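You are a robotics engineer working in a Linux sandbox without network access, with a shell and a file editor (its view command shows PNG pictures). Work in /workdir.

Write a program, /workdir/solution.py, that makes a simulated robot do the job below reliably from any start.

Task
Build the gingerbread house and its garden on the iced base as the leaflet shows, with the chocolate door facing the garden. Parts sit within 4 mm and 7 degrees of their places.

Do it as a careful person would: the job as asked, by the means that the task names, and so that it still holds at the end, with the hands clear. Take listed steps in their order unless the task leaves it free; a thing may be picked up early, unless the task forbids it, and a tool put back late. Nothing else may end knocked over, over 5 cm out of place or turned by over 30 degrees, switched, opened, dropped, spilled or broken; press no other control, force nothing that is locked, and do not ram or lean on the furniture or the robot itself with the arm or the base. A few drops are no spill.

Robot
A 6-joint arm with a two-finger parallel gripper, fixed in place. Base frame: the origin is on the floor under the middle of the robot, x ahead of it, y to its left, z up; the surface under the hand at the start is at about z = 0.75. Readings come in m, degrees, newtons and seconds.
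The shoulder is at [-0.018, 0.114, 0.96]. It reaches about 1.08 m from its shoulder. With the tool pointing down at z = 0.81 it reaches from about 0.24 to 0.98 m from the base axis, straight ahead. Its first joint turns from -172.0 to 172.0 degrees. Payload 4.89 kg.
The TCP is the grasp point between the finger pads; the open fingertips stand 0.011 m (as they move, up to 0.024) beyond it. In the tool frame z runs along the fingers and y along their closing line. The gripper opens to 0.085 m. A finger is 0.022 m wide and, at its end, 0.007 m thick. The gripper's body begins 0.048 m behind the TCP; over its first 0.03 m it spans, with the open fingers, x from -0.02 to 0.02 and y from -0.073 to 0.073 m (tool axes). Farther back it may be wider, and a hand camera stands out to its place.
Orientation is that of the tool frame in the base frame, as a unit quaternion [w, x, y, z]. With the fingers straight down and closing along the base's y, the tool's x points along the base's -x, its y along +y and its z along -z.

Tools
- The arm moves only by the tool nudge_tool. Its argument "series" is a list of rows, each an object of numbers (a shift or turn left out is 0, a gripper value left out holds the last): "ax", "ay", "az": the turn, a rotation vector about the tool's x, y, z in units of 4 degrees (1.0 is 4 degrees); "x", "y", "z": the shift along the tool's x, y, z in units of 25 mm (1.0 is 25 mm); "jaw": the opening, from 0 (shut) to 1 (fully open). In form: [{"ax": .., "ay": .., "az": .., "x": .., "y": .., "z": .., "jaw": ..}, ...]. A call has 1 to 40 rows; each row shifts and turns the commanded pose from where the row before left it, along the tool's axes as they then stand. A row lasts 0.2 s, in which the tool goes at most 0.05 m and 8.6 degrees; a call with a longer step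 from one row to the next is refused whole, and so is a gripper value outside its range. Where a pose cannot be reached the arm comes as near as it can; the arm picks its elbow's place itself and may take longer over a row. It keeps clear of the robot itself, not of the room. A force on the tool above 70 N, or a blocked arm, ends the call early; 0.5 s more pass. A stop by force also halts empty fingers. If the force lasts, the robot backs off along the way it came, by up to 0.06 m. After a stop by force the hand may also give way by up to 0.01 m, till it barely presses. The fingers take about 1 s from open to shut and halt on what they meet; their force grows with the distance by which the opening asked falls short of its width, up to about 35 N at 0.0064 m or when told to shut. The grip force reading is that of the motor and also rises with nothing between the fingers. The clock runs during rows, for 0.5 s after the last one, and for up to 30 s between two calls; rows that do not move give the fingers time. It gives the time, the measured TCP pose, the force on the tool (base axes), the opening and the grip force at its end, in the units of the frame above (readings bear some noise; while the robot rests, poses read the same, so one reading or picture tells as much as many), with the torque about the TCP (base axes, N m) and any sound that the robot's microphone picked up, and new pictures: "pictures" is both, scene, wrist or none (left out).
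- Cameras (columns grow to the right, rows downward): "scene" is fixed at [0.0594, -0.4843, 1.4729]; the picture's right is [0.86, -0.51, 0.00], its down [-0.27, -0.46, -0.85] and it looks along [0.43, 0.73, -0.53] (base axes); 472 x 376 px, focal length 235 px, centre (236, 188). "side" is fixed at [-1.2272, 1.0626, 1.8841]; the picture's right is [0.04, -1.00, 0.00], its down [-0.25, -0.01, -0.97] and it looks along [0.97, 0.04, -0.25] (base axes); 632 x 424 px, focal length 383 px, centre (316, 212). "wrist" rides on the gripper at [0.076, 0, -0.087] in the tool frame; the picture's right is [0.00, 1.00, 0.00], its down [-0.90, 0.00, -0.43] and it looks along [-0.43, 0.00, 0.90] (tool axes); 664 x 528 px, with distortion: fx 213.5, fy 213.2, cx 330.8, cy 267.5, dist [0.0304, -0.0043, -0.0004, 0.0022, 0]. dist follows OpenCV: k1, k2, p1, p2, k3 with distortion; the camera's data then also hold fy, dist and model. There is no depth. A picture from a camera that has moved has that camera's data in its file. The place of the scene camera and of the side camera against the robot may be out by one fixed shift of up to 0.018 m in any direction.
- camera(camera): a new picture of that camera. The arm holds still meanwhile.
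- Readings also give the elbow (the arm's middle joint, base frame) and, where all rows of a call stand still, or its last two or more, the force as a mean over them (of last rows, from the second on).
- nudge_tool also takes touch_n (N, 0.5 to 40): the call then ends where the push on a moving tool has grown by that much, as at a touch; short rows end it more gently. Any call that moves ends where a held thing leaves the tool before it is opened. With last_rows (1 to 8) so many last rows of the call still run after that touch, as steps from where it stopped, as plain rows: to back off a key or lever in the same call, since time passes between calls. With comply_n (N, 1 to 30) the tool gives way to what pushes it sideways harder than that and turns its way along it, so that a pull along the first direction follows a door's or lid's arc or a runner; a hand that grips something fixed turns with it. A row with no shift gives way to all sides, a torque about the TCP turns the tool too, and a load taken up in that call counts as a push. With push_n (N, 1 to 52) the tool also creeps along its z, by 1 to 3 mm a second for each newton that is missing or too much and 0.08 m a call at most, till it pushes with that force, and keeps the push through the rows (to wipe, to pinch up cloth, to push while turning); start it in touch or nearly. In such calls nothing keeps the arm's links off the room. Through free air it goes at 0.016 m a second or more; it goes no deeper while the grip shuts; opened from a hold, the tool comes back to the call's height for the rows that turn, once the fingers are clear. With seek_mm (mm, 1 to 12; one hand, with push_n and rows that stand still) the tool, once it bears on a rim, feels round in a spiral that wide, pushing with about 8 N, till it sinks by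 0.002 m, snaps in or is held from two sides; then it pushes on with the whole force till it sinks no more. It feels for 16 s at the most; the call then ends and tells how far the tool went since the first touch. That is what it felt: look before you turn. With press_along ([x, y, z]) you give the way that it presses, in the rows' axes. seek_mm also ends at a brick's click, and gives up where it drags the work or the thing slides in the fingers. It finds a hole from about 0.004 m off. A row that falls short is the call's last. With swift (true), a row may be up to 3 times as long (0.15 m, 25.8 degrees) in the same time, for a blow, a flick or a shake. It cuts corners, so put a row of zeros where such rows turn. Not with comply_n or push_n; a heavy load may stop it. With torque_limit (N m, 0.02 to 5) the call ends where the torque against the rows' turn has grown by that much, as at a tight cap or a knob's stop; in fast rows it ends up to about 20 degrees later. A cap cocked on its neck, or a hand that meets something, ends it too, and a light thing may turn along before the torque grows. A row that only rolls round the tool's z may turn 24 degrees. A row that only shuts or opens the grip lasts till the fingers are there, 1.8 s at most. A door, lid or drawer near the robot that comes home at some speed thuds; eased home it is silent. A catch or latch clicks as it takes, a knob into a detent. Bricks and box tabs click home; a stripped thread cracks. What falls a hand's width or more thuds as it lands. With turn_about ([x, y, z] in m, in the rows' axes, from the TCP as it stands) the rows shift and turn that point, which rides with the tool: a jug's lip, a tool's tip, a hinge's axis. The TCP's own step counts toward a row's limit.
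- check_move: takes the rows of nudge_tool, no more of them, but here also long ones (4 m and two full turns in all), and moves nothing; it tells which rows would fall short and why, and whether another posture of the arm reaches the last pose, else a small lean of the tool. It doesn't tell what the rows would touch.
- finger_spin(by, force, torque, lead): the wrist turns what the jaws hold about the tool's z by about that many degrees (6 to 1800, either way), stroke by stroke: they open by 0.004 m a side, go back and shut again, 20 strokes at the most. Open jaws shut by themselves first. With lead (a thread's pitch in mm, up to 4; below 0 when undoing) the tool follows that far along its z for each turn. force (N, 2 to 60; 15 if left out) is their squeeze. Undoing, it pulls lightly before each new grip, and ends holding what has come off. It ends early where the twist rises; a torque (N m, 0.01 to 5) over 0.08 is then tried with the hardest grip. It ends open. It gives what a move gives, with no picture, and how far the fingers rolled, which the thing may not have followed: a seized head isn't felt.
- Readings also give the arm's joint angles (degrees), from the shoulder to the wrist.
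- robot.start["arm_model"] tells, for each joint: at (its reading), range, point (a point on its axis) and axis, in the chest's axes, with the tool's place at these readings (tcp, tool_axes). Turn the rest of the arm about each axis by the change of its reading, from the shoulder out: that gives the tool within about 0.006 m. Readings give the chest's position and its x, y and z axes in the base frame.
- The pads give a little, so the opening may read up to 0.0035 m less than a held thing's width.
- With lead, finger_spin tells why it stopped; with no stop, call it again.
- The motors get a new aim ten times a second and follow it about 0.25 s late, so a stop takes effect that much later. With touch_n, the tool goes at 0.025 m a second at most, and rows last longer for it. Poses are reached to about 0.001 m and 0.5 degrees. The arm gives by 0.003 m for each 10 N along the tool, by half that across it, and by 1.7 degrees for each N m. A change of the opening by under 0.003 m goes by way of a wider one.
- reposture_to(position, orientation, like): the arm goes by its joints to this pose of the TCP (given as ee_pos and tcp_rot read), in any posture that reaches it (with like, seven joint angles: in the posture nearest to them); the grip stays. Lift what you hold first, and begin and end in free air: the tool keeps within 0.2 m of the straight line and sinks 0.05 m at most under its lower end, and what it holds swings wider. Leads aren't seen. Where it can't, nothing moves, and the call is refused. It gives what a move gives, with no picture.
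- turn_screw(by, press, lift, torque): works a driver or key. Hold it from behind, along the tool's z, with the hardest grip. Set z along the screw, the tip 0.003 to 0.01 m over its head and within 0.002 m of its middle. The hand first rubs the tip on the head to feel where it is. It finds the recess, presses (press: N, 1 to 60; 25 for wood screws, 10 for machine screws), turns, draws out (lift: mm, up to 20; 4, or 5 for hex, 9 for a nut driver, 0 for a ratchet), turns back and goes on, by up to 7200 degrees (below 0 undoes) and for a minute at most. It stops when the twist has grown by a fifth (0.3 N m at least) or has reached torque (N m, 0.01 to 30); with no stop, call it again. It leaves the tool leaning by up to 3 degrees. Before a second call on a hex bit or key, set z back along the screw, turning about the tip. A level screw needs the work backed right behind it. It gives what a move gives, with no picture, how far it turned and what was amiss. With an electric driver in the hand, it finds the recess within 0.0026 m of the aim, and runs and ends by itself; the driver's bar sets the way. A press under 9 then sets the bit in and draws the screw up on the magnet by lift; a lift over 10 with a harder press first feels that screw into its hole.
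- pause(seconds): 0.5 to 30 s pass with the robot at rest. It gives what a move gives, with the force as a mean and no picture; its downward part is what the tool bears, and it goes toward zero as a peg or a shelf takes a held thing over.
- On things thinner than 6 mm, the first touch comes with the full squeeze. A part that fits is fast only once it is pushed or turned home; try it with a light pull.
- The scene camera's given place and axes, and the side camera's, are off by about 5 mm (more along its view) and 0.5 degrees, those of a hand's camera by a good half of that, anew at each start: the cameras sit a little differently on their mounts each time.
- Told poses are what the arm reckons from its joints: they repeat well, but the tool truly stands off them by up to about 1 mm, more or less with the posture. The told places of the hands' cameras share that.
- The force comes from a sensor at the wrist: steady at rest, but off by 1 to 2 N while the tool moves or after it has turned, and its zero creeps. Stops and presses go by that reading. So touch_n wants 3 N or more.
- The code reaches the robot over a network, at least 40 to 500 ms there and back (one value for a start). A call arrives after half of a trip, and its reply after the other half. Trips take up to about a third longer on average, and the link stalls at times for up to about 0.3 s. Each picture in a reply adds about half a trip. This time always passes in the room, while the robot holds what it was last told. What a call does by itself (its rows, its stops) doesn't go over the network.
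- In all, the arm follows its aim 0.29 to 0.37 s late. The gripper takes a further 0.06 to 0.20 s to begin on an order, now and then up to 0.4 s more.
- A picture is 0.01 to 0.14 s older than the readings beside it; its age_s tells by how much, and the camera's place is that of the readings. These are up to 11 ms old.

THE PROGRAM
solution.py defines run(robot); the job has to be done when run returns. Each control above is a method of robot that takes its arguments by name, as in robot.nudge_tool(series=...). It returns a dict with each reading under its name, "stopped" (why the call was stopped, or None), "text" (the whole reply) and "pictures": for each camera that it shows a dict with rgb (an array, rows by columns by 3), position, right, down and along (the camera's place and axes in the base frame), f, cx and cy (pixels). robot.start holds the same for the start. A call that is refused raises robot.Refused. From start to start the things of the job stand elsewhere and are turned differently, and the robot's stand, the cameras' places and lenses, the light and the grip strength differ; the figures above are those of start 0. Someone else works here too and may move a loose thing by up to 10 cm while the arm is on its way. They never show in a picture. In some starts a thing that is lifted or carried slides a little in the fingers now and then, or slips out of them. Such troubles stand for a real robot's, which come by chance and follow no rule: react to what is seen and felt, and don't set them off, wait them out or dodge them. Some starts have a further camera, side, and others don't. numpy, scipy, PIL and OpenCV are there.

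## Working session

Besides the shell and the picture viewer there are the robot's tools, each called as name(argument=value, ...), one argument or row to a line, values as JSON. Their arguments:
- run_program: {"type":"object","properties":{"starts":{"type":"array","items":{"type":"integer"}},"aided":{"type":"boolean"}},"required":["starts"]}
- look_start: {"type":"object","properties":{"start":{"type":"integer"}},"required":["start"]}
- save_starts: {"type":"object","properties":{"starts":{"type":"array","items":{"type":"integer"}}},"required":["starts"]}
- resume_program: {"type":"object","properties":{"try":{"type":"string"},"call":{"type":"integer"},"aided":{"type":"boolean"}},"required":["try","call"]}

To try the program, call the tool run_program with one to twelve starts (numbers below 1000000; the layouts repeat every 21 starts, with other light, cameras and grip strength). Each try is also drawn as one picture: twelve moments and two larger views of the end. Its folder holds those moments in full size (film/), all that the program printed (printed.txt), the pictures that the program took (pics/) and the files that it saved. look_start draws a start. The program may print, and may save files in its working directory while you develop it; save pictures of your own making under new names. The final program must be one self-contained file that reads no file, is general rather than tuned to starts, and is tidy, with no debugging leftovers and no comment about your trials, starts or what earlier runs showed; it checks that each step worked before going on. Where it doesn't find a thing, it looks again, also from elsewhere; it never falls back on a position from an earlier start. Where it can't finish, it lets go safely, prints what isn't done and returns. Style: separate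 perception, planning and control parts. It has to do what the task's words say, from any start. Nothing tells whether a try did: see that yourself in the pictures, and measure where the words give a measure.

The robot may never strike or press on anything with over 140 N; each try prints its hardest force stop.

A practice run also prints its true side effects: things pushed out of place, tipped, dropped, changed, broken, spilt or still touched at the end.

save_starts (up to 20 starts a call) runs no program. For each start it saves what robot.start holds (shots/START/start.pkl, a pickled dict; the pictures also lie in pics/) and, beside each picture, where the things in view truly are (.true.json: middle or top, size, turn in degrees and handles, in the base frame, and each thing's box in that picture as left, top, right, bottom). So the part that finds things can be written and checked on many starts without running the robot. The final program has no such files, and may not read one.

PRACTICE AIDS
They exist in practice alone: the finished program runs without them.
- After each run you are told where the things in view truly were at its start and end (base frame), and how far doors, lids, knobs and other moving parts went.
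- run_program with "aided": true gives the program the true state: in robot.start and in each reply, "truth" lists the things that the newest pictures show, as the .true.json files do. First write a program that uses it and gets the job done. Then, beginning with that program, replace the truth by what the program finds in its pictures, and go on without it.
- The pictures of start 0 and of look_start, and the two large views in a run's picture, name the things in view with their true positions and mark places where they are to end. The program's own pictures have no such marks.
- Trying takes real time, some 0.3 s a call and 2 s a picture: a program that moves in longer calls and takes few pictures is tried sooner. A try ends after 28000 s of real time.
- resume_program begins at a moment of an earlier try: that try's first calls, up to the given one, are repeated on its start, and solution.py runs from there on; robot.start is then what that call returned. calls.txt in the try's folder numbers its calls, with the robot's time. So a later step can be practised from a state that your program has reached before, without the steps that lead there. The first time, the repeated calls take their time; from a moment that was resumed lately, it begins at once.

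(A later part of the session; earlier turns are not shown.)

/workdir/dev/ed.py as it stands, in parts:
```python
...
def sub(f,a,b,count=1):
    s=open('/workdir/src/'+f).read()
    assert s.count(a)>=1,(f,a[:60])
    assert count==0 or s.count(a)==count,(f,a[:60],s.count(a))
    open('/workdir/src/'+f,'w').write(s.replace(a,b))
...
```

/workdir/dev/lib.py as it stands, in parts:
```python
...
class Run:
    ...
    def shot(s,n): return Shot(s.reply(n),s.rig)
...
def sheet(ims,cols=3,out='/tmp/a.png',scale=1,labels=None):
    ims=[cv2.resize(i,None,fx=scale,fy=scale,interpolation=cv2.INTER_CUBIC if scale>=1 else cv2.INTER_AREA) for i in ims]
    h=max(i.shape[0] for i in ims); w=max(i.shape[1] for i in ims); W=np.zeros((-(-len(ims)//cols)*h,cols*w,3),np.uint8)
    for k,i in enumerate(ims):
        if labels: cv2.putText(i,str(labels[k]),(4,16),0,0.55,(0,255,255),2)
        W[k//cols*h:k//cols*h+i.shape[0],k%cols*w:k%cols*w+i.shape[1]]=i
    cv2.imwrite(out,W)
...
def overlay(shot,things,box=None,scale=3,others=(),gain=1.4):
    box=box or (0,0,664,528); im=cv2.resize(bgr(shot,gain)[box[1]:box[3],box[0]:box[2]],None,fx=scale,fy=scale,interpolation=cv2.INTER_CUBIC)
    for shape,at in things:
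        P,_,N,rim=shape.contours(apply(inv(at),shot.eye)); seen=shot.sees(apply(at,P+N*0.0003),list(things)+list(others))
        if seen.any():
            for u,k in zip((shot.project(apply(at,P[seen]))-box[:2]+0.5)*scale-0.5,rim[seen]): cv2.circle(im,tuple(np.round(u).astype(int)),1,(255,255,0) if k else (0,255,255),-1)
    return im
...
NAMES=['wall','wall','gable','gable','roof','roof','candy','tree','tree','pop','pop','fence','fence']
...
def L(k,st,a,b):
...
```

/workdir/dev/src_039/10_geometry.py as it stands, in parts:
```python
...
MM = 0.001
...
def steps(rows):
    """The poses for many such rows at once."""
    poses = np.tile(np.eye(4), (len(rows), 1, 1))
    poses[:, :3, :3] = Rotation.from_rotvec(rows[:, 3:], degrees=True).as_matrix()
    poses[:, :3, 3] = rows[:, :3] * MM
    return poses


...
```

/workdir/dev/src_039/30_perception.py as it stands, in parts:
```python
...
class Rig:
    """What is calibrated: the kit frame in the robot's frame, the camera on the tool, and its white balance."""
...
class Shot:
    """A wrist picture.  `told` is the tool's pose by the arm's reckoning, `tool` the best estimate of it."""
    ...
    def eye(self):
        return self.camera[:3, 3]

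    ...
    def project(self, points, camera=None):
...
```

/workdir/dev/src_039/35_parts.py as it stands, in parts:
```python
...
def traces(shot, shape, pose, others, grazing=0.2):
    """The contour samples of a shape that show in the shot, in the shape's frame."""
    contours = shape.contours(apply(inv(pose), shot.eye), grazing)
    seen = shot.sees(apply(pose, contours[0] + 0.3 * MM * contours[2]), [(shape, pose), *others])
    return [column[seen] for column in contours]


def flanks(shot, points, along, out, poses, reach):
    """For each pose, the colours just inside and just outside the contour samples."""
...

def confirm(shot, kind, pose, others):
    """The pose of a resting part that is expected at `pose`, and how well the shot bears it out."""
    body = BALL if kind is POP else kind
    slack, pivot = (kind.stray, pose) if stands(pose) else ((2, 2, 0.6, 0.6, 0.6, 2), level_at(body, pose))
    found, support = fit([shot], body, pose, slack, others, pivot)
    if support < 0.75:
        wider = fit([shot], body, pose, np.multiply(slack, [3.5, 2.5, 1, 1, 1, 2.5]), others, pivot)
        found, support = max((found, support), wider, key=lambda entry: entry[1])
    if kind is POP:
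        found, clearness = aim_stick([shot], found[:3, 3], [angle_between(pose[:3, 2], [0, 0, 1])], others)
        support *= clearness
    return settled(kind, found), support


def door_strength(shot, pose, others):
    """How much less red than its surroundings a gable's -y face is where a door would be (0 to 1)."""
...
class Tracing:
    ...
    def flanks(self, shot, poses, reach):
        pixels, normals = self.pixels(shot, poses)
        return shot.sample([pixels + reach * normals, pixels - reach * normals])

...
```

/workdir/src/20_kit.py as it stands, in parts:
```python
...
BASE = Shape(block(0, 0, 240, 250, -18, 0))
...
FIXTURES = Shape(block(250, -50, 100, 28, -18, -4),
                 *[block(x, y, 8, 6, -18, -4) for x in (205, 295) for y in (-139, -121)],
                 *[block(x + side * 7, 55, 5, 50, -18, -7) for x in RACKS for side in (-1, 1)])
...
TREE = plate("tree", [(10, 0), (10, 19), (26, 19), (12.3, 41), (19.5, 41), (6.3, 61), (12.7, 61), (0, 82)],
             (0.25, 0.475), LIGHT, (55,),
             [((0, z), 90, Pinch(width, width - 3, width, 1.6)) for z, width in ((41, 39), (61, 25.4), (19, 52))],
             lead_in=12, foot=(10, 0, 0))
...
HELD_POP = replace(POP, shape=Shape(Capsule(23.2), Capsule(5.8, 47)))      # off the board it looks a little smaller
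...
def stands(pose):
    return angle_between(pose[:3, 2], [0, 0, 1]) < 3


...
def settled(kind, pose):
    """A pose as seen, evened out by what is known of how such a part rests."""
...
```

View /tmp/a.png

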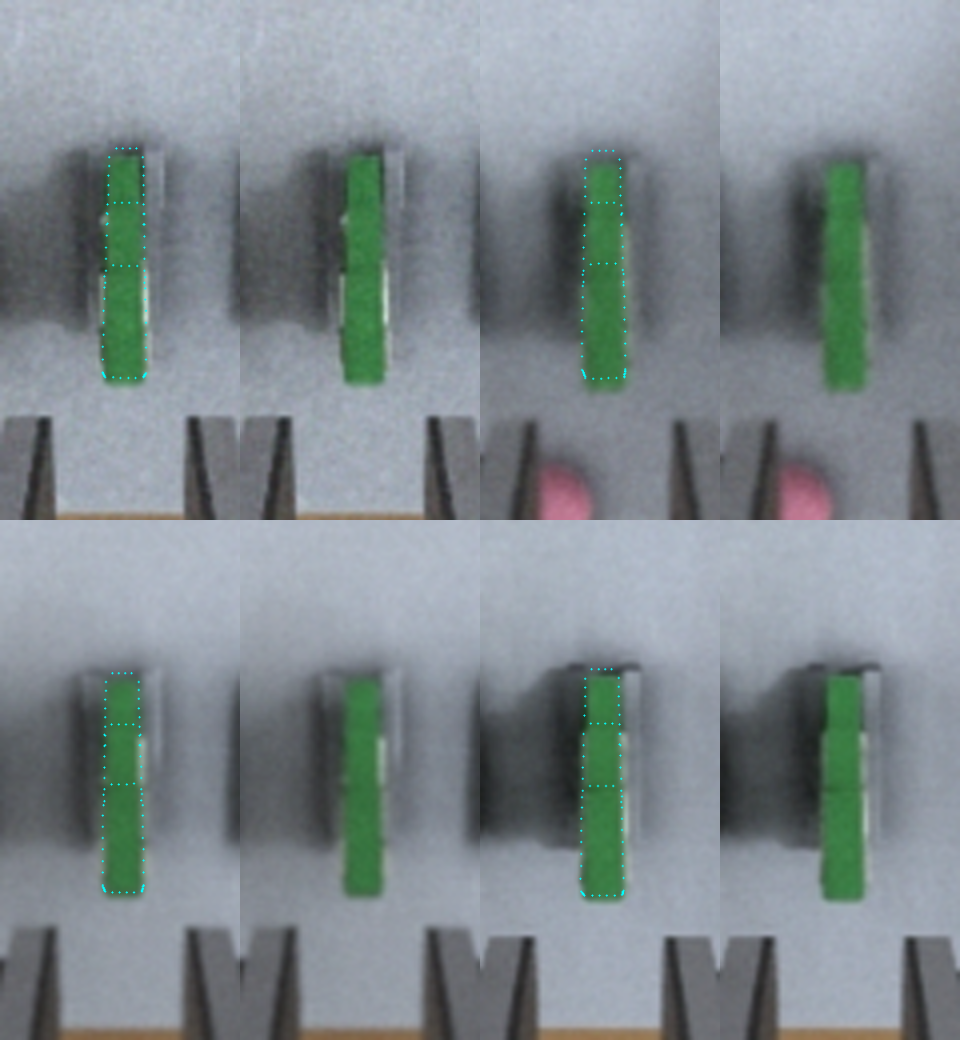

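```bash
cd /workdir/dev && sed -n 1,7p lib.py && cat > /tmp/t.py <<'EOF'
import ev_hover
from ev_hover import *
import solution as S
EOF
head -5 lib.py; cat build.sh
```

```text
import glob,pickle,json,os,sys,time
for _f in sorted(glob.glob('/workdir/src/[0-9]*.py')):
    if not _f.endswith('debug.py'): exec(compile(open(_f).read(),_f,'exec'))
np.set_printoptions(precision=2,suppress=True,floatmode='fixed',sign=' ',linewidth=180)
def six(T): return np.r_[T[:3,3]*1000,rotvec(T)]
def note(*a): print(*a)
def rundir(k,s='*'): return k if isinstance(k,str) else sorted(glob.glob('/workdir/runs/%03d_start%s'%(k,s)))[0]
import glob,pickle,json,os,sys,time
for _f in sorted(glob.glob('/workdir/src/[0-9]*.py')):
    if not _f.endswith('debug.py'): exec(compile(open(_f).read(),_f,'exec'))
np.set_printoptions(precision=2,suppress=True,floatmode='fixed',sign=' ',linewidth=180)
def six(T): return np.r_[T[:3,3]*1000,rotvec(T)]
#!/bin/bash
# build.sh            debug build;  build.sh final;  build.sh exp FILE (FILE redefines run)
cd /workdir/src
if [ "$1" = final ]; then cat [1-8]*.py | grep -v '^ *note(' > ../solution.py
elif [ "$1" = exp ]; then cat [1-8]*.py $2 9*.py > ../solution.py
else cat [1-9]*.py > ../solution.py; fi
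python3 -m py_compile ../solution.py
```

```bash
cd /workdir/dev && cat > /tmp/t.py <<'EOF'
from ev_hover import *
import lib
def depth(colours,tint):
    shares=(colours[...,:2]+1)/(colours.sum(-1,keepdims=True)+3); way=np.subtract(tint,1/3)
    return (shares-1/3)@way/(way@way)
def chroma(colours,tint):
    way=np.r_[tint,1-sum(tint)]-1/3
    return colours@way/(way@way)/300
for name in ('tree','fence','wall','gable'):
    out=[]
    for d,n,i,rep,rig,ps in [c for c in cases if NAMES[c[2]]==name][::1 if name=='tree' else 2]:
        others=[(BASE,np.eye(4)),(FIXTURES,np.eye(4))]+[(P[k].kind.shape,p) for k,p in enumerate(ps) if p is not None and k!=i]
        sh=Shot(rep,Rig(**rig)); kind=P[i].kind
        pose,s=confirm(sh,kind,ps[i],others)
        points,along,o,rim=traces(sh,kind.shape,pose,others)
        ends=rim&(np.abs(along[:,1])>0.9)
        xs=np.arange(-4,4.01,0.1); poses=pose@steps(xs[:,None]*np.eye(6)[0])
        row=[pose[1,3]*1000-55,ends.sum()]
        for f in (likeness,depth,chroma):
          for reach in (1.0,2.0):
            a,b=flanks(sh,points[ends],along[ends],o[ends],poses,reach)
            sc=gaussian_filter1d((f(a,kind.tint)-f(b,kind.tint)).sum(1),4)
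            row.append(poses[sc.argmax()][1,3]*1000-55)
        out.append(row)
    o=np.array(out); print(name,len(o)); print(' mean',o.mean(0)); print(' sd  ',o.std(0)); print(' min ',o.min(0)); print(' max ',o.max(0))
EOF
python3 - < /tmp/t.py
```

```text
tree 48
 mean [-0.44 16.00 -0.33 -0.10 -0.40 -0.15 -0.01  0.01]
 sd   [ 0.82  0.00  0.58  0.31  0.41  0.32  0.31  0.30]
 min  [-3.08 16.00 -1.66 -0.74 -1.14 -0.94 -0.64 -0.57]
 max  [  0.70  16.00   1.33   0.54   0.64   0.54   0.64   0.64]
fence 22
 mean [ 0.32 20.00 -0.94  0.75  1.45  2.18 -0.10 -0.35]
 sd   [ 0.41  0.00  0.44  0.64  1.34  0.94  0.41  0.42]
 min  [-0.69 20.00 -1.89 -0.29 -0.81 -0.19 -0.89 -1.19]
 max  [ 1.02 20.00 -0.20  3.04  4.33  3.38  0.58  0.42]
wall 24
 mean [ 0.29 16.00 -0.06  1.03  0.34  0.76  0.08  0.09]
 sd   [ 0.34  0.00  1.04  0.53  0.45  0.30  0.27  0.27]
 min  [-0.44 16.00 -1.73  0.11 -0.84  0.27 -0.39 -0.29]
 max  [  1.16  16.00   1.45   2.05   1.13   1.27   0.61   0.55]
gable 24
 mean [  0.39  12.00   0.99   1.33   0.31   0.58   0.40   0.58]
 sd   [ 0.36  0.00  0.35  0.40  0.32  0.30  0.33  0.35]
 min  [-0.33 12.00  0.20  0.50 -0.46  0.00 -0.40 -0.10]
 max  [  1.19  12.00   1.79   1.99   0.89   1.19   1.09   1.39]
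```

```bash
cd /workdir/dev && python3 - <<'EOF'
from ed import *
sub('35_parts.py','''def confirm(shot, kind, pose, others):
''','''def true_up_tree(shot, pose, others):
    """A standing tree's pose, set along its length by where its green ends; seen edge-on, little else tells that."""
    *samples, rim = traces(shot, TREE.shape, pose, others)
    ends = rim & (np.abs(samples[1][:, 1]) > 0.9)
    if ends.sum() < 8:
        return pose
    poses = pose @ steps(np.outer(np.arange(-4, 4, 0.1), np.eye(6)[0]))
    inner, outer = flanks(shot, *(column[ends] for column in samples), poses, 1.5)
    return poses[gaussian_filter1d(((inner - outer) @ [-1, 2, -1]).sum(1), 4).argmax()]


def confirm(shot, kind, pose, others):
''')
sub('35_parts.py','''        support *= clearness
    return settled(kind, found), support
''','''        support *= clearness
    if kind is TREE and stands(found):
        found = true_up_tree(shot, found, others)
    return settled(kind, found), support
''')
EOF
python3 ev_hover.py tree; cat drop.sh; ls; cat brief.sh
```

```text
tree 48 across sd 0.20 along mean 0.00 sd 0.30 [-0.64 -0.39  0.36  0.74] support [ 0.65  0.75  0.81]
#!/bin/bash
sed "s/__ONLY__/$1/; s/__DROP__/$2/" /workdir/dev/exp_drop.py > /tmp/exp.py; /workdir/dev/build.sh exp /tmp/exp.py
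brief.sh
build.sh
cam0.py
ctl0.py
drop.py
drop.sh
ed.py
ev_cover.py
ev_dent.py
ev_fit.py
ev_follow.py
ev_held.py
ev_held_b.py
ev_hover.py
ev_layouts.py
ev_pop.py
ev_pop2.py
ev_swell.py
exp_drop.py
exp_off.py
exp_stick.py
fitbase.py
kits.pkl
lib.py
mont.py
pops.pkl
src_020
src_030
src_032
src_034
src_035
src_039
sum.sh
#!/bin/bash
# brief.sh RUN [START]: one line a part, with troubles
for d in /workdir/runs/$(printf %03d $1)_start${2:-*}; do echo "## $d"; python3 - $d <<'P'
import sys,re
n=0; cur=''
for l in open(sys.argv[1]+'/log.txt'):
    l=l.rstrip()
    if l.startswith('  #'):
        n=int(l.split()[0][1:])
        if 'left the tool' in l: cur+=f' L#{n}'
        if 'crash' in l: cur+=f' CRASH#{n}'
        if 'thud' in l: cur+=f' THUD#{n}'
    elif l.startswith('====='): print(cur); cur=l[6:]+f'#{n+1}:'
    elif l.startswith('fit'): cur+=' fit(%s,g%s%s)'%(re.search(r'\] ([\d.]+) grip',l)[1][:4],re.search(r'grip (\d+)',l)[1],'' if l.endswith('None') else 'D')
    elif l.startswith('   align'): cur+=' a'+l.split()[1]
    elif l.startswith('trouble') or l.startswith('TROUBLE'): cur+=f' [#{n} {l.split(" ",1)[1][:36]}]'
    elif l.startswith('search'): cur+=' search(%s)'%l.split()[-1][:4]
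    elif l.startswith('door'): cur+=' door(%s)'%l.split()[-1][:4]
    elif l.startswith('   landing'): cur+=' land'
    elif l.startswith('   inspect'): cur+=' i'+l.split()[-1][:4]
    elif l.startswith('real time'): cur+=' | '+l[:32]
    elif l.startswith('Traceback'): cur+=' TRACEBACK'
print(cur)
P
done
```

```bash
cd /workdir/dev && ./build.sh && cp -r ../src src_040 && cat exp_drop.py && cat ../src/90_debug.py
```

```text
_ONLY, _DROP = __ONLY__, __DROP__
def run(robot):
    job = Job(robot); arm = job.arm
    rng = np.random.default_rng(int(np.asarray(robot.start['pictures']['wrist']['rgb'], np.int64).sum()))
    todo = {int(rng.choice(g)) for g in _DROP}; carry = job.carry
    def faulty(pose):
        hold = job.hold
        if job.parts.index(hold.part) in todo and hold.plan.rest is None:
            todo.discard(job.parts.index(hold.part))
            route = job.route_for(pose, 4.5 * MM)
            k = int(rng.integers(len(route) * 45 // 100, len(route) - 2))
            arm.move(*route[:k], stride=0.02)
            note("DROPPED at", k, "of", len(route), six(arm.pose @ hold.held))
            arm.move(*route[k:k + 2], stride=0.004, opening=hold.plan.grip.pinch.opening(3.2), look=True)
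            arm.lost = True; raise Trouble("dropped")
        return carry(pose)
    job.carry = faulty
    job.find_base()
    for part in job.parts:
        if part.missing: job.search(part)
    for i in _ONLY:
        part = job.parts[i]; note("=====", part.kind.name)
        try: job.install(part)
        except (Trouble, Hopeless) as e:
            note("FAILED", e); print("failed", i, e)
            if job.hold: job.free_hand()
            if i < 6: break
    job.look(hand(0, -0.1, 0.17, 90, 10))


# ---- debug wrapper
import pickle as _pk, time as _tm, traceback as _tb, sys as _sys
np.set_printoptions(precision=2, suppress=True, floatmode='fixed', sign=' ', linewidth=200)
_LOG = open("log.txt", "w")
def note(*a):
    print(*[round(float(x), 3) if isinstance(x, float) else x for x in a], file=_LOG, flush=True)
def six(T): return np.r_[T[:3, 3] * 1000, rotvec(T)]
class _Spy:
    def __init__(s, robot):
        s._r = robot; s.start = robot.start; s.Refused = robot.Refused; s.calls = []; s.n = 0; s.job = None
    def __getattr__(s, name):
        f = getattr(s._r, name)
        def g(**k):
            o = f(**k); s.n += 1
            if 'ee_pos' not in o: o = {**s.job.arm.reply, **o}
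            d = {a: b for a, b in o.items() if a != 'pictures'}
            d['pictures'] = {c: {a: b for a, b in p.items() if a != 'rgb'} for c, p in (o.get('pictures') or {}).items()}
            for c, p in d['pictures'].items(): p['sum'] = int(np.asarray(o['pictures'][c]['rgb'], np.int64).sum())
            d['call'] = name; d['args'] = k; d['n'] = s.n
            j = s.job; rig = j.arm.rig
            d['kit'] = rig.kit; d['mount'] = rig.mount; d['gain'] = rig.gain
            d['parts'] = [None if p.missing else p.pose for p in j.parts]; d['held'] = j.hold and j.hold.held; d['carried'] = j.parts.index(j.hold.part) if j.hold else None
            T = inv(rig.kit) @ reading_pose(o); where = f"{T[:3,3]*1000} h{heading_of(T):.0f} l{angle_between(T[:3,2],[0,0,-1]):.0f}"
            s.calls.append(d)
            extra = [l[:110] for l in o['text'].split('\n') if l.split(':')[0] not in ('time','ee_pos','tcp_rot','wrist_force','wrist_torque','width','gripper_force','joint angles','elbow','chest position','chest axes','pictures','mean force') and not l.startswith(('joints allow','truth'))]
            if name != 'check_move':
                note(f"  #{s.n} t{o.get('time')} {name[:1]}{len(k.get('series',[])) or ''} {where} F{o.get('wrist_force')} w{o.get('width')} g{o.get('gripper_force')}", 'PIC' if d['pictures'] else '', *[f'{a}={b}' for a, b in k.items() if a not in ('series','pictures','camera')], *extra)
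            return o
        return g
_run = run
_init = Job.__init__
def _init2(self, robot):
    robot.job = self; _init(self, robot)
Job.__init__ = _init2
def run(robot):
    spy = _Spy(robot); t = _tm.time()
    try: _run(spy)
    except Exception:
        note(_tb.format_exc()); raise
    finally:
        _pk.dump(spy.calls, open('calls.pkl', 'wb')); note('real time', _tm.time() - t, 'cpu', _tm.process_time(), _sys.version)
```

run_program(
  starts=[224,225,226,227],
)

```text
start 224: the program ran to its end; ended at 869 s after 408 calls; force stops 0; side effects: none; picture: runs/040_start224/film.png
truly, at the start (base frame, m): gingerbread wall middle [0.445, 0.495, 0.794], turned -135.0 degrees; door gable middle [0.377, 0.563, 0.808], turned -135.0 degrees; roof panel middle [0.318, 0.389, 0.772], turned 135.0 degrees; biscuit tree middle [0.7, 0.24, 0.799], turned -135.0 degrees; biscuit fence middle [0.767, 0.173, 0.78], turned -135.0 degrees; cake pop middle [0.387, 0.237, 0.766], turned -148.0 degrees; gingerbread wall middle [0.414, 0.527, 0.794], turned -135.0 degrees; plain gable middle [0.343, 0.598, 0.808], turned -135.0 degrees; roof panel middle [0.23, 0.477, 0.772], turned 135.0 degrees; biscuit tree middle [0.732, 0.209, 0.799], turned -135.0 degrees; biscuit fence middle [0.799, 0.141, 0.78], turned -135.0 degrees; cake pop middle [0.541, 0.116, 0.766], turned -150.0 degrees; candy stick middle [0.619, 0.06, 0.77], turned 45.0 degrees; iced base middle [0.534, 0.329, 0.767], turned -45.0 degrees; grey pastry board middle [0.52, 0.315, 0.761], turned -45.0 degrees; gingerbread leaflet middle [0.7, 0.537, 0.883], turned -45.0 degrees
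truly, at the end (base frame, m): gingerbread wall middle [0.593, 0.327, 0.801], turned -135.0 degrees; door gable middle [0.531, 0.325, 0.826], turned -45.0 degrees; roof panel middle [0.595, 0.324, 0.859], turned 135.0 degrees; biscuit tree middle [0.438, 0.354, 0.806], turned 135.0 degrees; biscuit fence middle [0.767, 0.173, 0.78], turned -135.0 degrees; cake pop middle [0.387, 0.237, 0.766], turned -148.0 degrees; gingerbread wall middle [0.532, 0.387, 0.801], turned -135.0 degrees; plain gable middle [0.593, 0.387, 0.826], turned 135.0 degrees; roof panel middle [0.53, 0.389, 0.859], turned 135.0 degrees; biscuit tree middle [0.56, 0.232, 0.806], turned -45.0 degrees; biscuit fence middle [0.799, 0.141, 0.78], turned -135.0 degrees; cake pop middle [0.49, 0.324, 0.79], turned 115.0 degrees; candy stick middle [0.562, 0.356, 0.884], turned 135.0 degrees; iced base middle [0.534, 0.329, 0.767], turned -45.0 degrees; grey pastry board middle [0.52, 0.315, 0.761], turned -45.0 degrees; gingerbread leaflet middle [0.7, 0.537, 0.883], turned -45.0 degrees
Stopped because there is no room to grip it.  Not in place: cake pop, cake pop, fence, fence.

start 225: the program ran to its end; ended at 1306 s after 503 calls; force stops 0; side effects: none; picture: runs/040_start225/film.png
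truly, at the start (base frame, m): gingerbread wall middle [0.481, 0.46, 0.794], turned -135.0 degrees; door gable middle [0.413, 0.528, 0.808], turned -135.0 degrees; roof panel middle [0.354, 0.354, 0.772], turned 135.0 degrees; biscuit tree middle [0.735, 0.205, 0.799], turned -135.0 degrees; cake pop middle [0.488, 0.114, 0.761], turned 119.0 degrees; gingerbread wall middle [0.449, 0.491, 0.794], turned -135.0 degrees; plain gable middle [0.378, 0.562, 0.808], turned -135.0 degrees; roof panel middle [0.265, 0.442, 0.772], turned 135.0 degrees; cake pop middle [0.582, 0.085, 0.766], turned -45.0 degrees; candy stick middle [0.654, 0.025, 0.77], turned 45.0 degrees; iced base middle [0.569, 0.293, 0.767], turned -45.0 degrees; grey pastry board middle [0.555, 0.279, 0.761], turned -45.0 degrees; gingerbread leaflet middle [0.782, 0.506, 0.883], turned -52.0 degrees
truly, at the end (base frame, m): gingerbread wall middle [0.628, 0.291, 0.801], turned -135.0 degrees; door gable middle [0.566, 0.29, 0.826], turned -45.0 degrees; roof panel middle [0.63, 0.289, 0.859], turned 135.0 degrees; biscuit tree middle [0.473, 0.319, 0.806], turned 135.0 degrees; biscuit fence middle [0.452, 0.264, 0.787], turned 135.0 degrees; cake pop middle [0.553, 0.227, 0.796], turned -36.0 degrees; gingerbread wall middle [0.567, 0.352, 0.801], turned -135.0 degrees; plain gable middle [0.628, 0.352, 0.826], turned 135.0 degrees; roof panel middle [0.565, 0.355, 0.859], turned 135.0 degrees; biscuit tree middle [0.594, 0.197, 0.806], turned -45.0 degrees; biscuit fence middle [0.541, 0.177, 0.787], turned -45.0 degrees; cake pop middle [0.502, 0.278, 0.796], turned 175.0 degrees; candy stick middle [0.597, 0.321, 0.884], turned -45.0 degrees; iced base middle [0.569, 0.293, 0.767], turned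 -45.0 degrees; grey pastry board middle [0.555, 0.279, 0.761], turned -45.0 degrees; gingerbread leaflet middle [0.782, 0.506, 0.883], turned -52.0 degrees
The house and its garden are built.

start 226: the program ran to its end; ended at 1218 s after 533 calls; force stops 0; side effects: none; picture: runs/040_start226/film.png
truly, at the start (base frame, m): gingerbread wall middle [0.516, 0.495, 0.794], turned -135.0 degrees; door gable middle [0.448, 0.563, 0.808], turned -135.0 degrees; roof panel middle [0.389, 0.389, 0.772], turned 135.0 degrees; biscuit tree middle [0.771, 0.24, 0.799], turned -135.0 degrees; biscuit fence middle [0.838, 0.173, 0.78], turned -135.0 degrees; cake pop middle [0.67, 0.181, 0.766], turned 6.0 degrees; gingerbread wall middle [0.484, 0.527, 0.794], turned -135.0 degrees; plain gable middle [0.414, 0.598, 0.808], turned -135.0 degrees; roof panel middle [0.301, 0.477, 0.772], turned 135.0 degrees; biscuit tree middle [0.803, 0.209, 0.799], turned -135.0 degrees; biscuit fence middle [0.87, 0.141, 0.78], turned -135.0 degrees; cake pop middle [0.563, 0.125, 0.765], turned 79.0 degrees; candy stick middle [0.689, 0.06, 0.77], turned 45.0 degrees; grey pastry board middle [0.59, 0.315, 0.761], turned -45.0 degrees; iced base middle [0.605, 0.329, 0.767], turned -45.0 degrees
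truly, at the end (base frame, m): gingerbread wall middle [0.663, 0.327, 0.801], turned -135.0 degrees; door gable middle [0.601, 0.326, 0.826], turned -45.0 degrees; roof panel middle [0.666, 0.325, 0.859], turned 135.0 degrees; biscuit tree middle [0.508, 0.354, 0.806], turned 135.0 degrees; biscuit fence middle [0.488, 0.3, 0.787], turned 135.0 degrees; cake pop middle [0.538, 0.313, 0.796], turned 162.0 degrees; gingerbread wall middle [0.602, 0.387, 0.801], turned -135.0 degrees; plain gable middle [0.663, 0.388, 0.826], turned 135.0 degrees; roof panel middle [0.6, 0.39, 0.859], turned 135.0 degrees; biscuit tree middle [0.63, 0.233, 0.806], turned -45.0 degrees; biscuit fence middle [0.575, 0.212, 0.787], turned -45.0 degrees; cake pop middle [0.589, 0.262, 0.796], turned 25.0 degrees; candy stick middle [0.632, 0.356, 0.884], turned 135.0 degrees; iced base middle [0.605, 0.329, 0.767], turned -45.0 degrees; grey pastry board middle [0.59, 0.315, 0.761], turned -45.0 degrees; gingerbread leaflet middle [0.802, 0.577, 0.883], turned -48.0 degrees
The house and its garden are built.

start 227: the program ran to its end; ended at 1215 s after 525 calls; force stops 0; side effects: none; picture: runs/040_start227/film.png
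truly, at the start (base frame, m): gingerbread wall middle [0.587, 0.424, 0.794], turned -135.0 degrees; door gable middle [0.519, 0.492, 0.808], turned -135.0 degrees; roof panel middle [0.46, 0.318, 0.772], turned 135.0 degrees; biscuit tree middle [0.841, 0.17, 0.799], turned -135.0 degrees; biscuit fence middle [0.909, 0.103, 0.78], turned -135.0 degrees; cake pop middle [0.746, 0.098, 0.766], turned 112.0 degrees; gingerbread wall middle [0.555, 0.456, 0.794], turned -135.0 degrees; plain gable middle [0.484, 0.527, 0.808], turned -135.0 degrees; roof panel middle [0.371, 0.407, 0.772], turned 135.0 degrees; biscuit tree middle [0.873, 0.138, 0.799], turned -135.0 degrees; biscuit fence middle [0.94, 0.071, 0.78], turned -135.0 degrees; cake pop middle [0.838, 0.025, 0.791], turned 135.0 degrees; candy stick middle [0.76, -0.011, 0.77], turned 45.0 degrees; iced base middle [0.675, 0.258, 0.767], turned -45.0 degrees; grey pastry board middle [0.661, 0.244, 0.761], turned -45.0 degrees
truly, at the end (base frame, m): gingerbread wall middle [0.734, 0.256, 0.801], turned -135.0 degrees; door gable middle [0.672, 0.255, 0.826], turned -45.0 degrees; roof panel middle [0.736, 0.253, 0.859], turned 135.0 degrees; biscuit tree middle [0.579, 0.284, 0.806], turned 135.0 degrees; biscuit fence middle [0.558, 0.23, 0.787], turned 135.0 degrees; cake pop middle [0.66, 0.191, 0.796], turned 128.0 degrees; gingerbread wall middle [0.674, 0.317, 0.801], turned -135.0 degrees; plain gable middle [0.734, 0.317, 0.826], turned -45.0 degrees; roof panel middle [0.672, 0.32, 0.859], turned 135.0 degrees; biscuit tree middle [0.701, 0.162, 0.806], turned -45.0 degrees; biscuit fence middle [0.647, 0.141, 0.787], turned -45.0 degrees; cake pop middle [0.609, 0.243, 0.796], turned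 167.0 degrees; candy stick middle [0.704, 0.287, 0.884], turned -45.0 degrees; iced base middle [0.675, 0.258, 0.767], turned -45.0 degrees; grey pastry board middle [0.661, 0.244, 0.761], turned -45.0 degrees; gingerbread leaflet middle [0.885, 0.47, 0.883], turned -48.0 degrees
The house and its garden are built.
```

```bash
cd /workdir/dev && ./brief.sh 40
```

```text
## /workdir/runs/040_start224
 search(0.98) search(0.94)
wall#14: fit(0.92,g0) a0 a1 i0.92
wall#49: fit(0.96,g8) a4 a3 i0.89
gable#93: door(1.00) fit(0.87,g1) a10 [#131 the fingers did not get hold of it] fit(0.96,g3) a0 a7 i0.90
gable#177: fit(0.95,g0) a0 a1 i0.97
roof panel#221: fit(0.86,g2) a2 i0.98
roof panel#241: fit(1.0,g2) a8 i0.99
candy stick#265: fit(0.83,g17) a7 i0.91
tree#288: fit(0.83,g0) a0 a0 i0.88
tree#331: fit(0.84,g0) a0 a5 i0.74
cake pop#377: fit(0.92,g91) a0 a2 [#397 it has slipped in the fingers] land [#398 again: it could not be carried there] search(0.91) [#407 there is no room to grip it] | real time 1068.629 cpu 85.271 3.
## /workdir/runs/040_start225
 search(1.0) search(0.93)
wall#14: fit(0.95,g0) a1 a13 i0.96
wall#59: fit(0.96,g8) a1 a5 i0.96
gable#97: door(1.02) fit(0.97,g1) a9 a3 i0.95
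gable#148: fit(1.0,g0) a4 a1 i0.97
roof panel#185: fit(0.96,g2) a3 i0.96
roof panel#206: fit(1.0,g2) a3 i0.98
candy stick#225: fit(0.83,g17) a8 i0.88
tree#249: fit(0.79,g0) a1 a2 i0.91
tree#277: fit(0.84,g0) a7 a3 i0.93
cake pop#314: fit(1.0,g129) a4 i0.98
cake pop#338: fit(1.0,g55D) fit(0.94,g92) a0 a1 [#389 it has slipped in the fingers] land fit(0.98,g92) fit(0.84,g129) a0 i0.91
fence#417: fit(0.93,g0) a3 a10 i0.82
fence#463: fit(0.91,g0) a3 a4 i0.79
review#500: i0.96 i0.97 i0.85 i0.97 i0.96 i0.91 i0.95 i0.94 i0.94 | real time 1572.332 cpu 130.559 3
## /workdir/runs/040_start226
 search(0.99) search(0.95)
wall#14: fit(0.95,g0) a0 a0 i0.93
wall#45: fit(0.92,g8) a4 a9 i0.98
gable#78: door(1.00) fit(0.98,g1) a1 a10 i0.97
gable#130: fit(1.0,g0) a1 a4 i0.97
roof panel#181: fit(0.99,g2) a4 i0.97
roof panel#203: fit(0.96,g2) a3 i0.99
candy stick#222: fit(0.79,g16) a8 i0.88
tree#247: fit(0.79,g0) a1 a3 i0.83
tree#277: fit(0.79,g0) a1 a4 i0.96
cake pop#308: fit(1.0,g129) a3 a0 a10 i0.91 search(0.0) search(0.0) search(0.97) fit(0.96,g189) a0 i1.0
cake pop#374: fit(0.8,g134D) fit(1.0,g129) a0 a0 [#415 it has slipped in the fingers] land fit(0.92,g92) fit(0.94,g92) a0 i0.87
fence#459: fit(0.89,g0) a5 a0 i0.77
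fence#498: fit(0.83,g0) a3 a2 i0.82
review#530: i0.95 i0.95 i0.86 i0.97 i0.96 i0.83 i0.90 i0.95 i0.95 | real time 1569.266 cpu 156.912 3
## /workdir/runs/040_start227
 search(0.94) search(0.98)
wall#14: fit(0.95,g0) a3 a13 [#57 it has slipped in the fingers] land fit(0.95,g0) a0 a5 i0.96
wall#94: fit(0.98,g8) a4 a2 i0.92
gable#148: door(0.97) fit(0.95,g1) a1 a3 i0.86
gable#197: fit(0.96,g0) a0 a3 i0.87
roof panel#242: fit(0.87,g2) a0 i0.95
roof panel#260: fit(1.0,g2) L#265 [#267 it has slipped in the fingers] land fit(1.0,g2) fit(0.97,g2) a3 i0.96
candy stick#296: fit(0.84,g17) a0 i0.88
tree#312: fit(0.83,g0) a1 a0 i0.95
tree#344: fit(0.88,g0) a2 a5 i0.71
cake pop#377: fit(1.0,g188) a5 i0.93 search(1.0) fit(0.94,g188) a2 i1.0
cake pop#433: fit(0.96,g102) a3 i1.0
fence#452: fit(0.92,g0) a0 a6 i0.98
fence#487: fit(0.92,g0) a1 a6 i0.93
review#522: i0.97 i0.94 i0.84 i0.95 i0.97 i0.98 i1.0 i0.95 i0.96 | real time 1540.44 cpu 141.52 3.1
```

View /workdir/runs/040_start224/film.png

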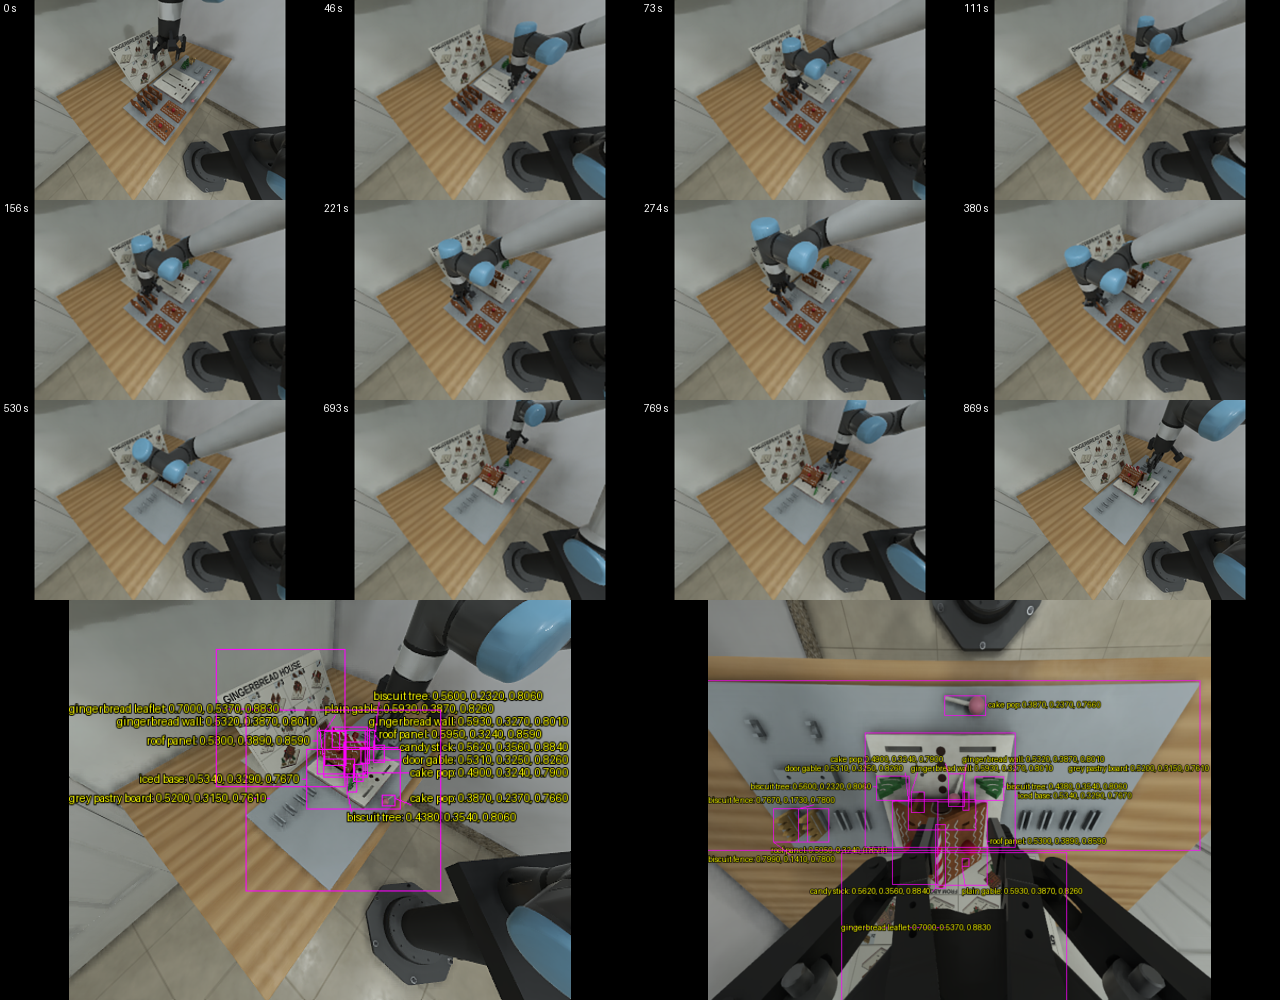

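```bash
cd /workdir/dev && cat > /tmp/t.py <<'EOF'
from lib import *
L(40,224,377,408)
r=Run(40,224); print(r.pics[-16:] if isinstance(r.pics,list) else sorted(r.pics)[-16:])
EOF
python3 - < /tmp/t.py | cut -c1-220
```

```text
 #377 n13 [ 131.8 -136.7 64.7] h145 l36 F[2.1, -0.3, 0.2] w0.0347 g0.0 
fit cake pop [ 136.96 -140.38 -6.05 -10.34 -78.52 -12.54] [-0.06 -0.04 0.33 -1.47 -0.00 -0.29] 0.92 
 #378 n3 [ 131.7 -135.8 57.5] h143 l36 F[2.3, -0.1, 0.0] w0.0347 g0.0 
 #379 n12 [ 131.8 -135.7 9.5] h143 l36 F[-0.2, -0.1, 0.2] w0.0347 g0.0 T4 
 #380 n1 [ 131.8 -135.7 9.5] h143 l36 F[-0.4, -0.1, 0.0] w0.022 g0.3 
 #381 p [ 131.8 -135.7 9.5] h143 l36 F[-0.5, 0.3, -0.2] w0.022 g0.6 seconds=0.5 
 #382 p [ 131.8 -135.7 9.5] h143 l36 F[-0.3, 0.0, 0.0] w0.022 g0.5 seconds=0.5 
 #383 p [ 131.8 -135.7 9.5] h143 l36 F[-0.2, 0.0, 0.0] w0.022 g0.4 seconds=0.5 
 #384 c [ 131.8 -135.7 9.5] h143 l36 F[-0.4, -0.1, 0.0] w0.022 g0.3 taken 
 #385 n5 [ 132.0 -137.1 23.7] h143 l36 F[0.1, -0.2, -0.1] w0.022 g0.1 T10 
 follow 0.69 [-0.01 -0.30 -0.56 0.67 -0.08 0.01] 0.85
 follow 0.85 [ 1.60 -0.01 0.29 0.00 -0.06 -0.01] 0.85
 #386 n9 [ 99.3 -123.3 37.2] h126 l20 F[-1.8, 0.6, 0.9] w0.022 g0.4 T5 
 follow 0.91 [ 0.01 0.03 0.14 0.11 -0.03 0.01] 0.91
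 follow 0.91 [ 0.48 0.06 0.23 0.04 -0.04 -0.08] 0.92
 #387 n10 [ 54.1 -106.7 58.9] h106 l9 F[-2.3, 1.4, 1.3] w0.022 g0.4 T5 
 follow 0.91 [ 0.01 0.07 0.23 0.19 -0.06 0.02] 0.9
 follow 0.91 [ 0.24 0.10 0.28 0.12 -0.07 -0.07] 0.9
 #388 n9 [ 16.8 -92.0 64.7] h92 l24 F[-2.1, 0.7, 1.4] w0.022 g0.0 T5 
 follow 0.75 [ 0.03 0.17 0.56 0.00 -0.00 0.00] 0.88
 follow 0.88 [ 0.02 -0.01 0.03 0.02 -0.00 -0.01] 0.88
 #389 n12 [-33.0 -72.0 64.7] h77 l47 F[-1.5, 1.9, 0.6] w0.022 g0.1 T5 
 follow 0.77 [ 0.00 -0.24 -0.67 0.44 -0.10 0.03] 0.75
 follow 0.77 [ 0.00 -0.20 -0.64 0.30 -0.06 0.01] 0.75
 #390 n4 [-32.7 -72.2 62.6] h77 l47 F[-2.3, 2.1, 1.3] w0.022 g0.6 
 #391 n7 [-32.9 -72.2 55.1] h77 l47 F[0.1, -0.3, 0.4] w0.022 g0.1 T5 
 follow 0.33 [ 0.13 1.69 4.29 -1.41 0.14 -0.01] 0.75
 follow 0.75 [ 0.00 -0.02 0.07 0.02 0.04 -0.01] 0.74
 seated [ 0.21 1.97 11.48 -1.56 0.26 -0.14] [-0.02 0.60 11.50 -0.02 0.60 11.50] True
 #392 n3 [-32.8 -71.9 62.5] h77 l47 F[-0.6, -0.1, -0.8] w0.0224 g0.7 
 follow 0.72 [ 0.03 0.18 0.55 -0.26 0.00 0.01] 0.78
 follow 0.72 [ 0.03 0.14 0.51 -0.16 -0.03 0.02] 0.8
 #393 n4 [-35.2 -73.9 58.2] h77 l46 F[-0.3, 0.6, 0.1] w0.0224 g0.9 
 #394 n4 [-35.2 -73.9 58.1] h77 l46 F[-0.4, 0.0, -0.7] w0.0224 g0.0 
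 #395 n4 [-34.6 -73.5 57.9] h77 l46 F[0.1, 0.4, -0.2] w0.0224 g0.5 
 #396 n7 [-34.7 -73.4 50.7] h77 l46 F[0.3, -0.5, 0.3] w0.022 g0.0 T5 
 follow 0.16 [ 0.14 1.86 5.11 -2.38 0.16 0.01] 0.14
 follow 0.16 [ 0.05 0.71 1.80 0.10 0.00 -0.00] 0.21
 seated [ 1.45 0.17 6.93 -0.11 0.04 -0.18] [ 1.41 0.08 6.93 1.41 0.08 6.93] False
 #397 n4 [-34.5 -73.3 62.3] h77 l46 F[-0.4, 0.0, -0.5] w0.022 g0.0 
 follow 0.07 [ 0.06 0.79 2.24 0.15 -0.02 0.00] 0.1
 follow 0.07 [ 0.07 0.84 2.27 0.09 -0.02 0.01] 0.1
trouble: it has slipped in the fingers
 landing [-198.65 -140.01 -6.05 0.00 -79.00 0.00]
 #398 n40 [-144.6 -114.8 75.6] h122 l7 F[5.9, -3.6, -3.8] w0.022 g0.1 T8 STOP 26: the force on the tool changed by as mu 
trouble again: it could not be carried there
 #399 n18 [-145.3 -115.5 31.0] h122 l7 F[0.2, -0.4, 0.7] w0.022 g0.1 T3 
 #400 n1 [-145.3 -115.5 31.0] h122 l7 F[0.6, -0.2, 0.7] w0.0259 g0.1 
 #401 n1 [-145.2 -115.4 31.0] h122 l7 F[0.2, -0.1, 0.5] w0.0301 g0.0 
 #402 n7 [-145.1 -115.5 85.6] h122 l7 F[-0.2, -0.2, -0.4] w0.0301 g0.0 
 #403 n11 [ -0.1 -19.2 189.7] h90 l10 F[-0.5, 1.6, 1.6] w0.0399 g0.0 
 #404 n9 [-145.7 -93.9 139.8] h90 l0 F[-1.5, 1.3, 2.2] w0.0399 g0.0 
 #405 n8 [-82.5 7.6 111.5] h90 l10 F[-0.8, 1.2, 2.1] w0.0399 g0.0 
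 #406 n7 [ 17.4 7.1 161.7] h90 l10 F[-1.0, 1.4, 1.7] w0.0399 g0.1 
 #407 n7 [-32.5 -82.5 110.5] h90 l5 F[-2.0, 1.7, 2.6] w0.0399 g0.1 
search cake pop [-32.54 -32.52 42.14] [-21.91 -18.94 23.04 -66.55 -45.74 -95.04] 0.912
TROUBLE there is no room to grip it
 #408 n5 [-32.6 -82.4 199.4] h90 l5 F[0.6, -0.8, -0.5] w0.0399 g0.0 T8 
real time 1068.629 cpu 85.271 3.13.15 (main, Aug 5 2026, 12:25:43) [GCC 15.3.0]
[384, 385, 386, 387, 388, 389, 391, 392, 396, 397, 402, 403, 404, 405, 406, 407]
```

```bash
cd /workdir/dev && cat > /tmp/t.py <<'EOF'
from lib import *
r=Run(40,224)
ims=[]
for n in (389,391,392,396,397):
    sh=r.shot(n); c=r.calls[n]
    ims.append(overlay(sh,[(HELD_POP.shape,sh.tool@c['held'])],(250,200,410,400),2))
for n in (403,406,407):
    sh=r.shot(n); u=sh.project(np.array([[-30,-30,20]])*MM)[0].astype(int)
    ims.append(overlay(sh,[],(u[0]-80,u[1]-100,u[0]+80,u[1]+100),2))
sheet(ims,cols=4,labels=[389,391,392,396,397,403,406,407])
EOF
python3 - < /tmp/t.py | cut -c1-220
```

```text
(no output)
```

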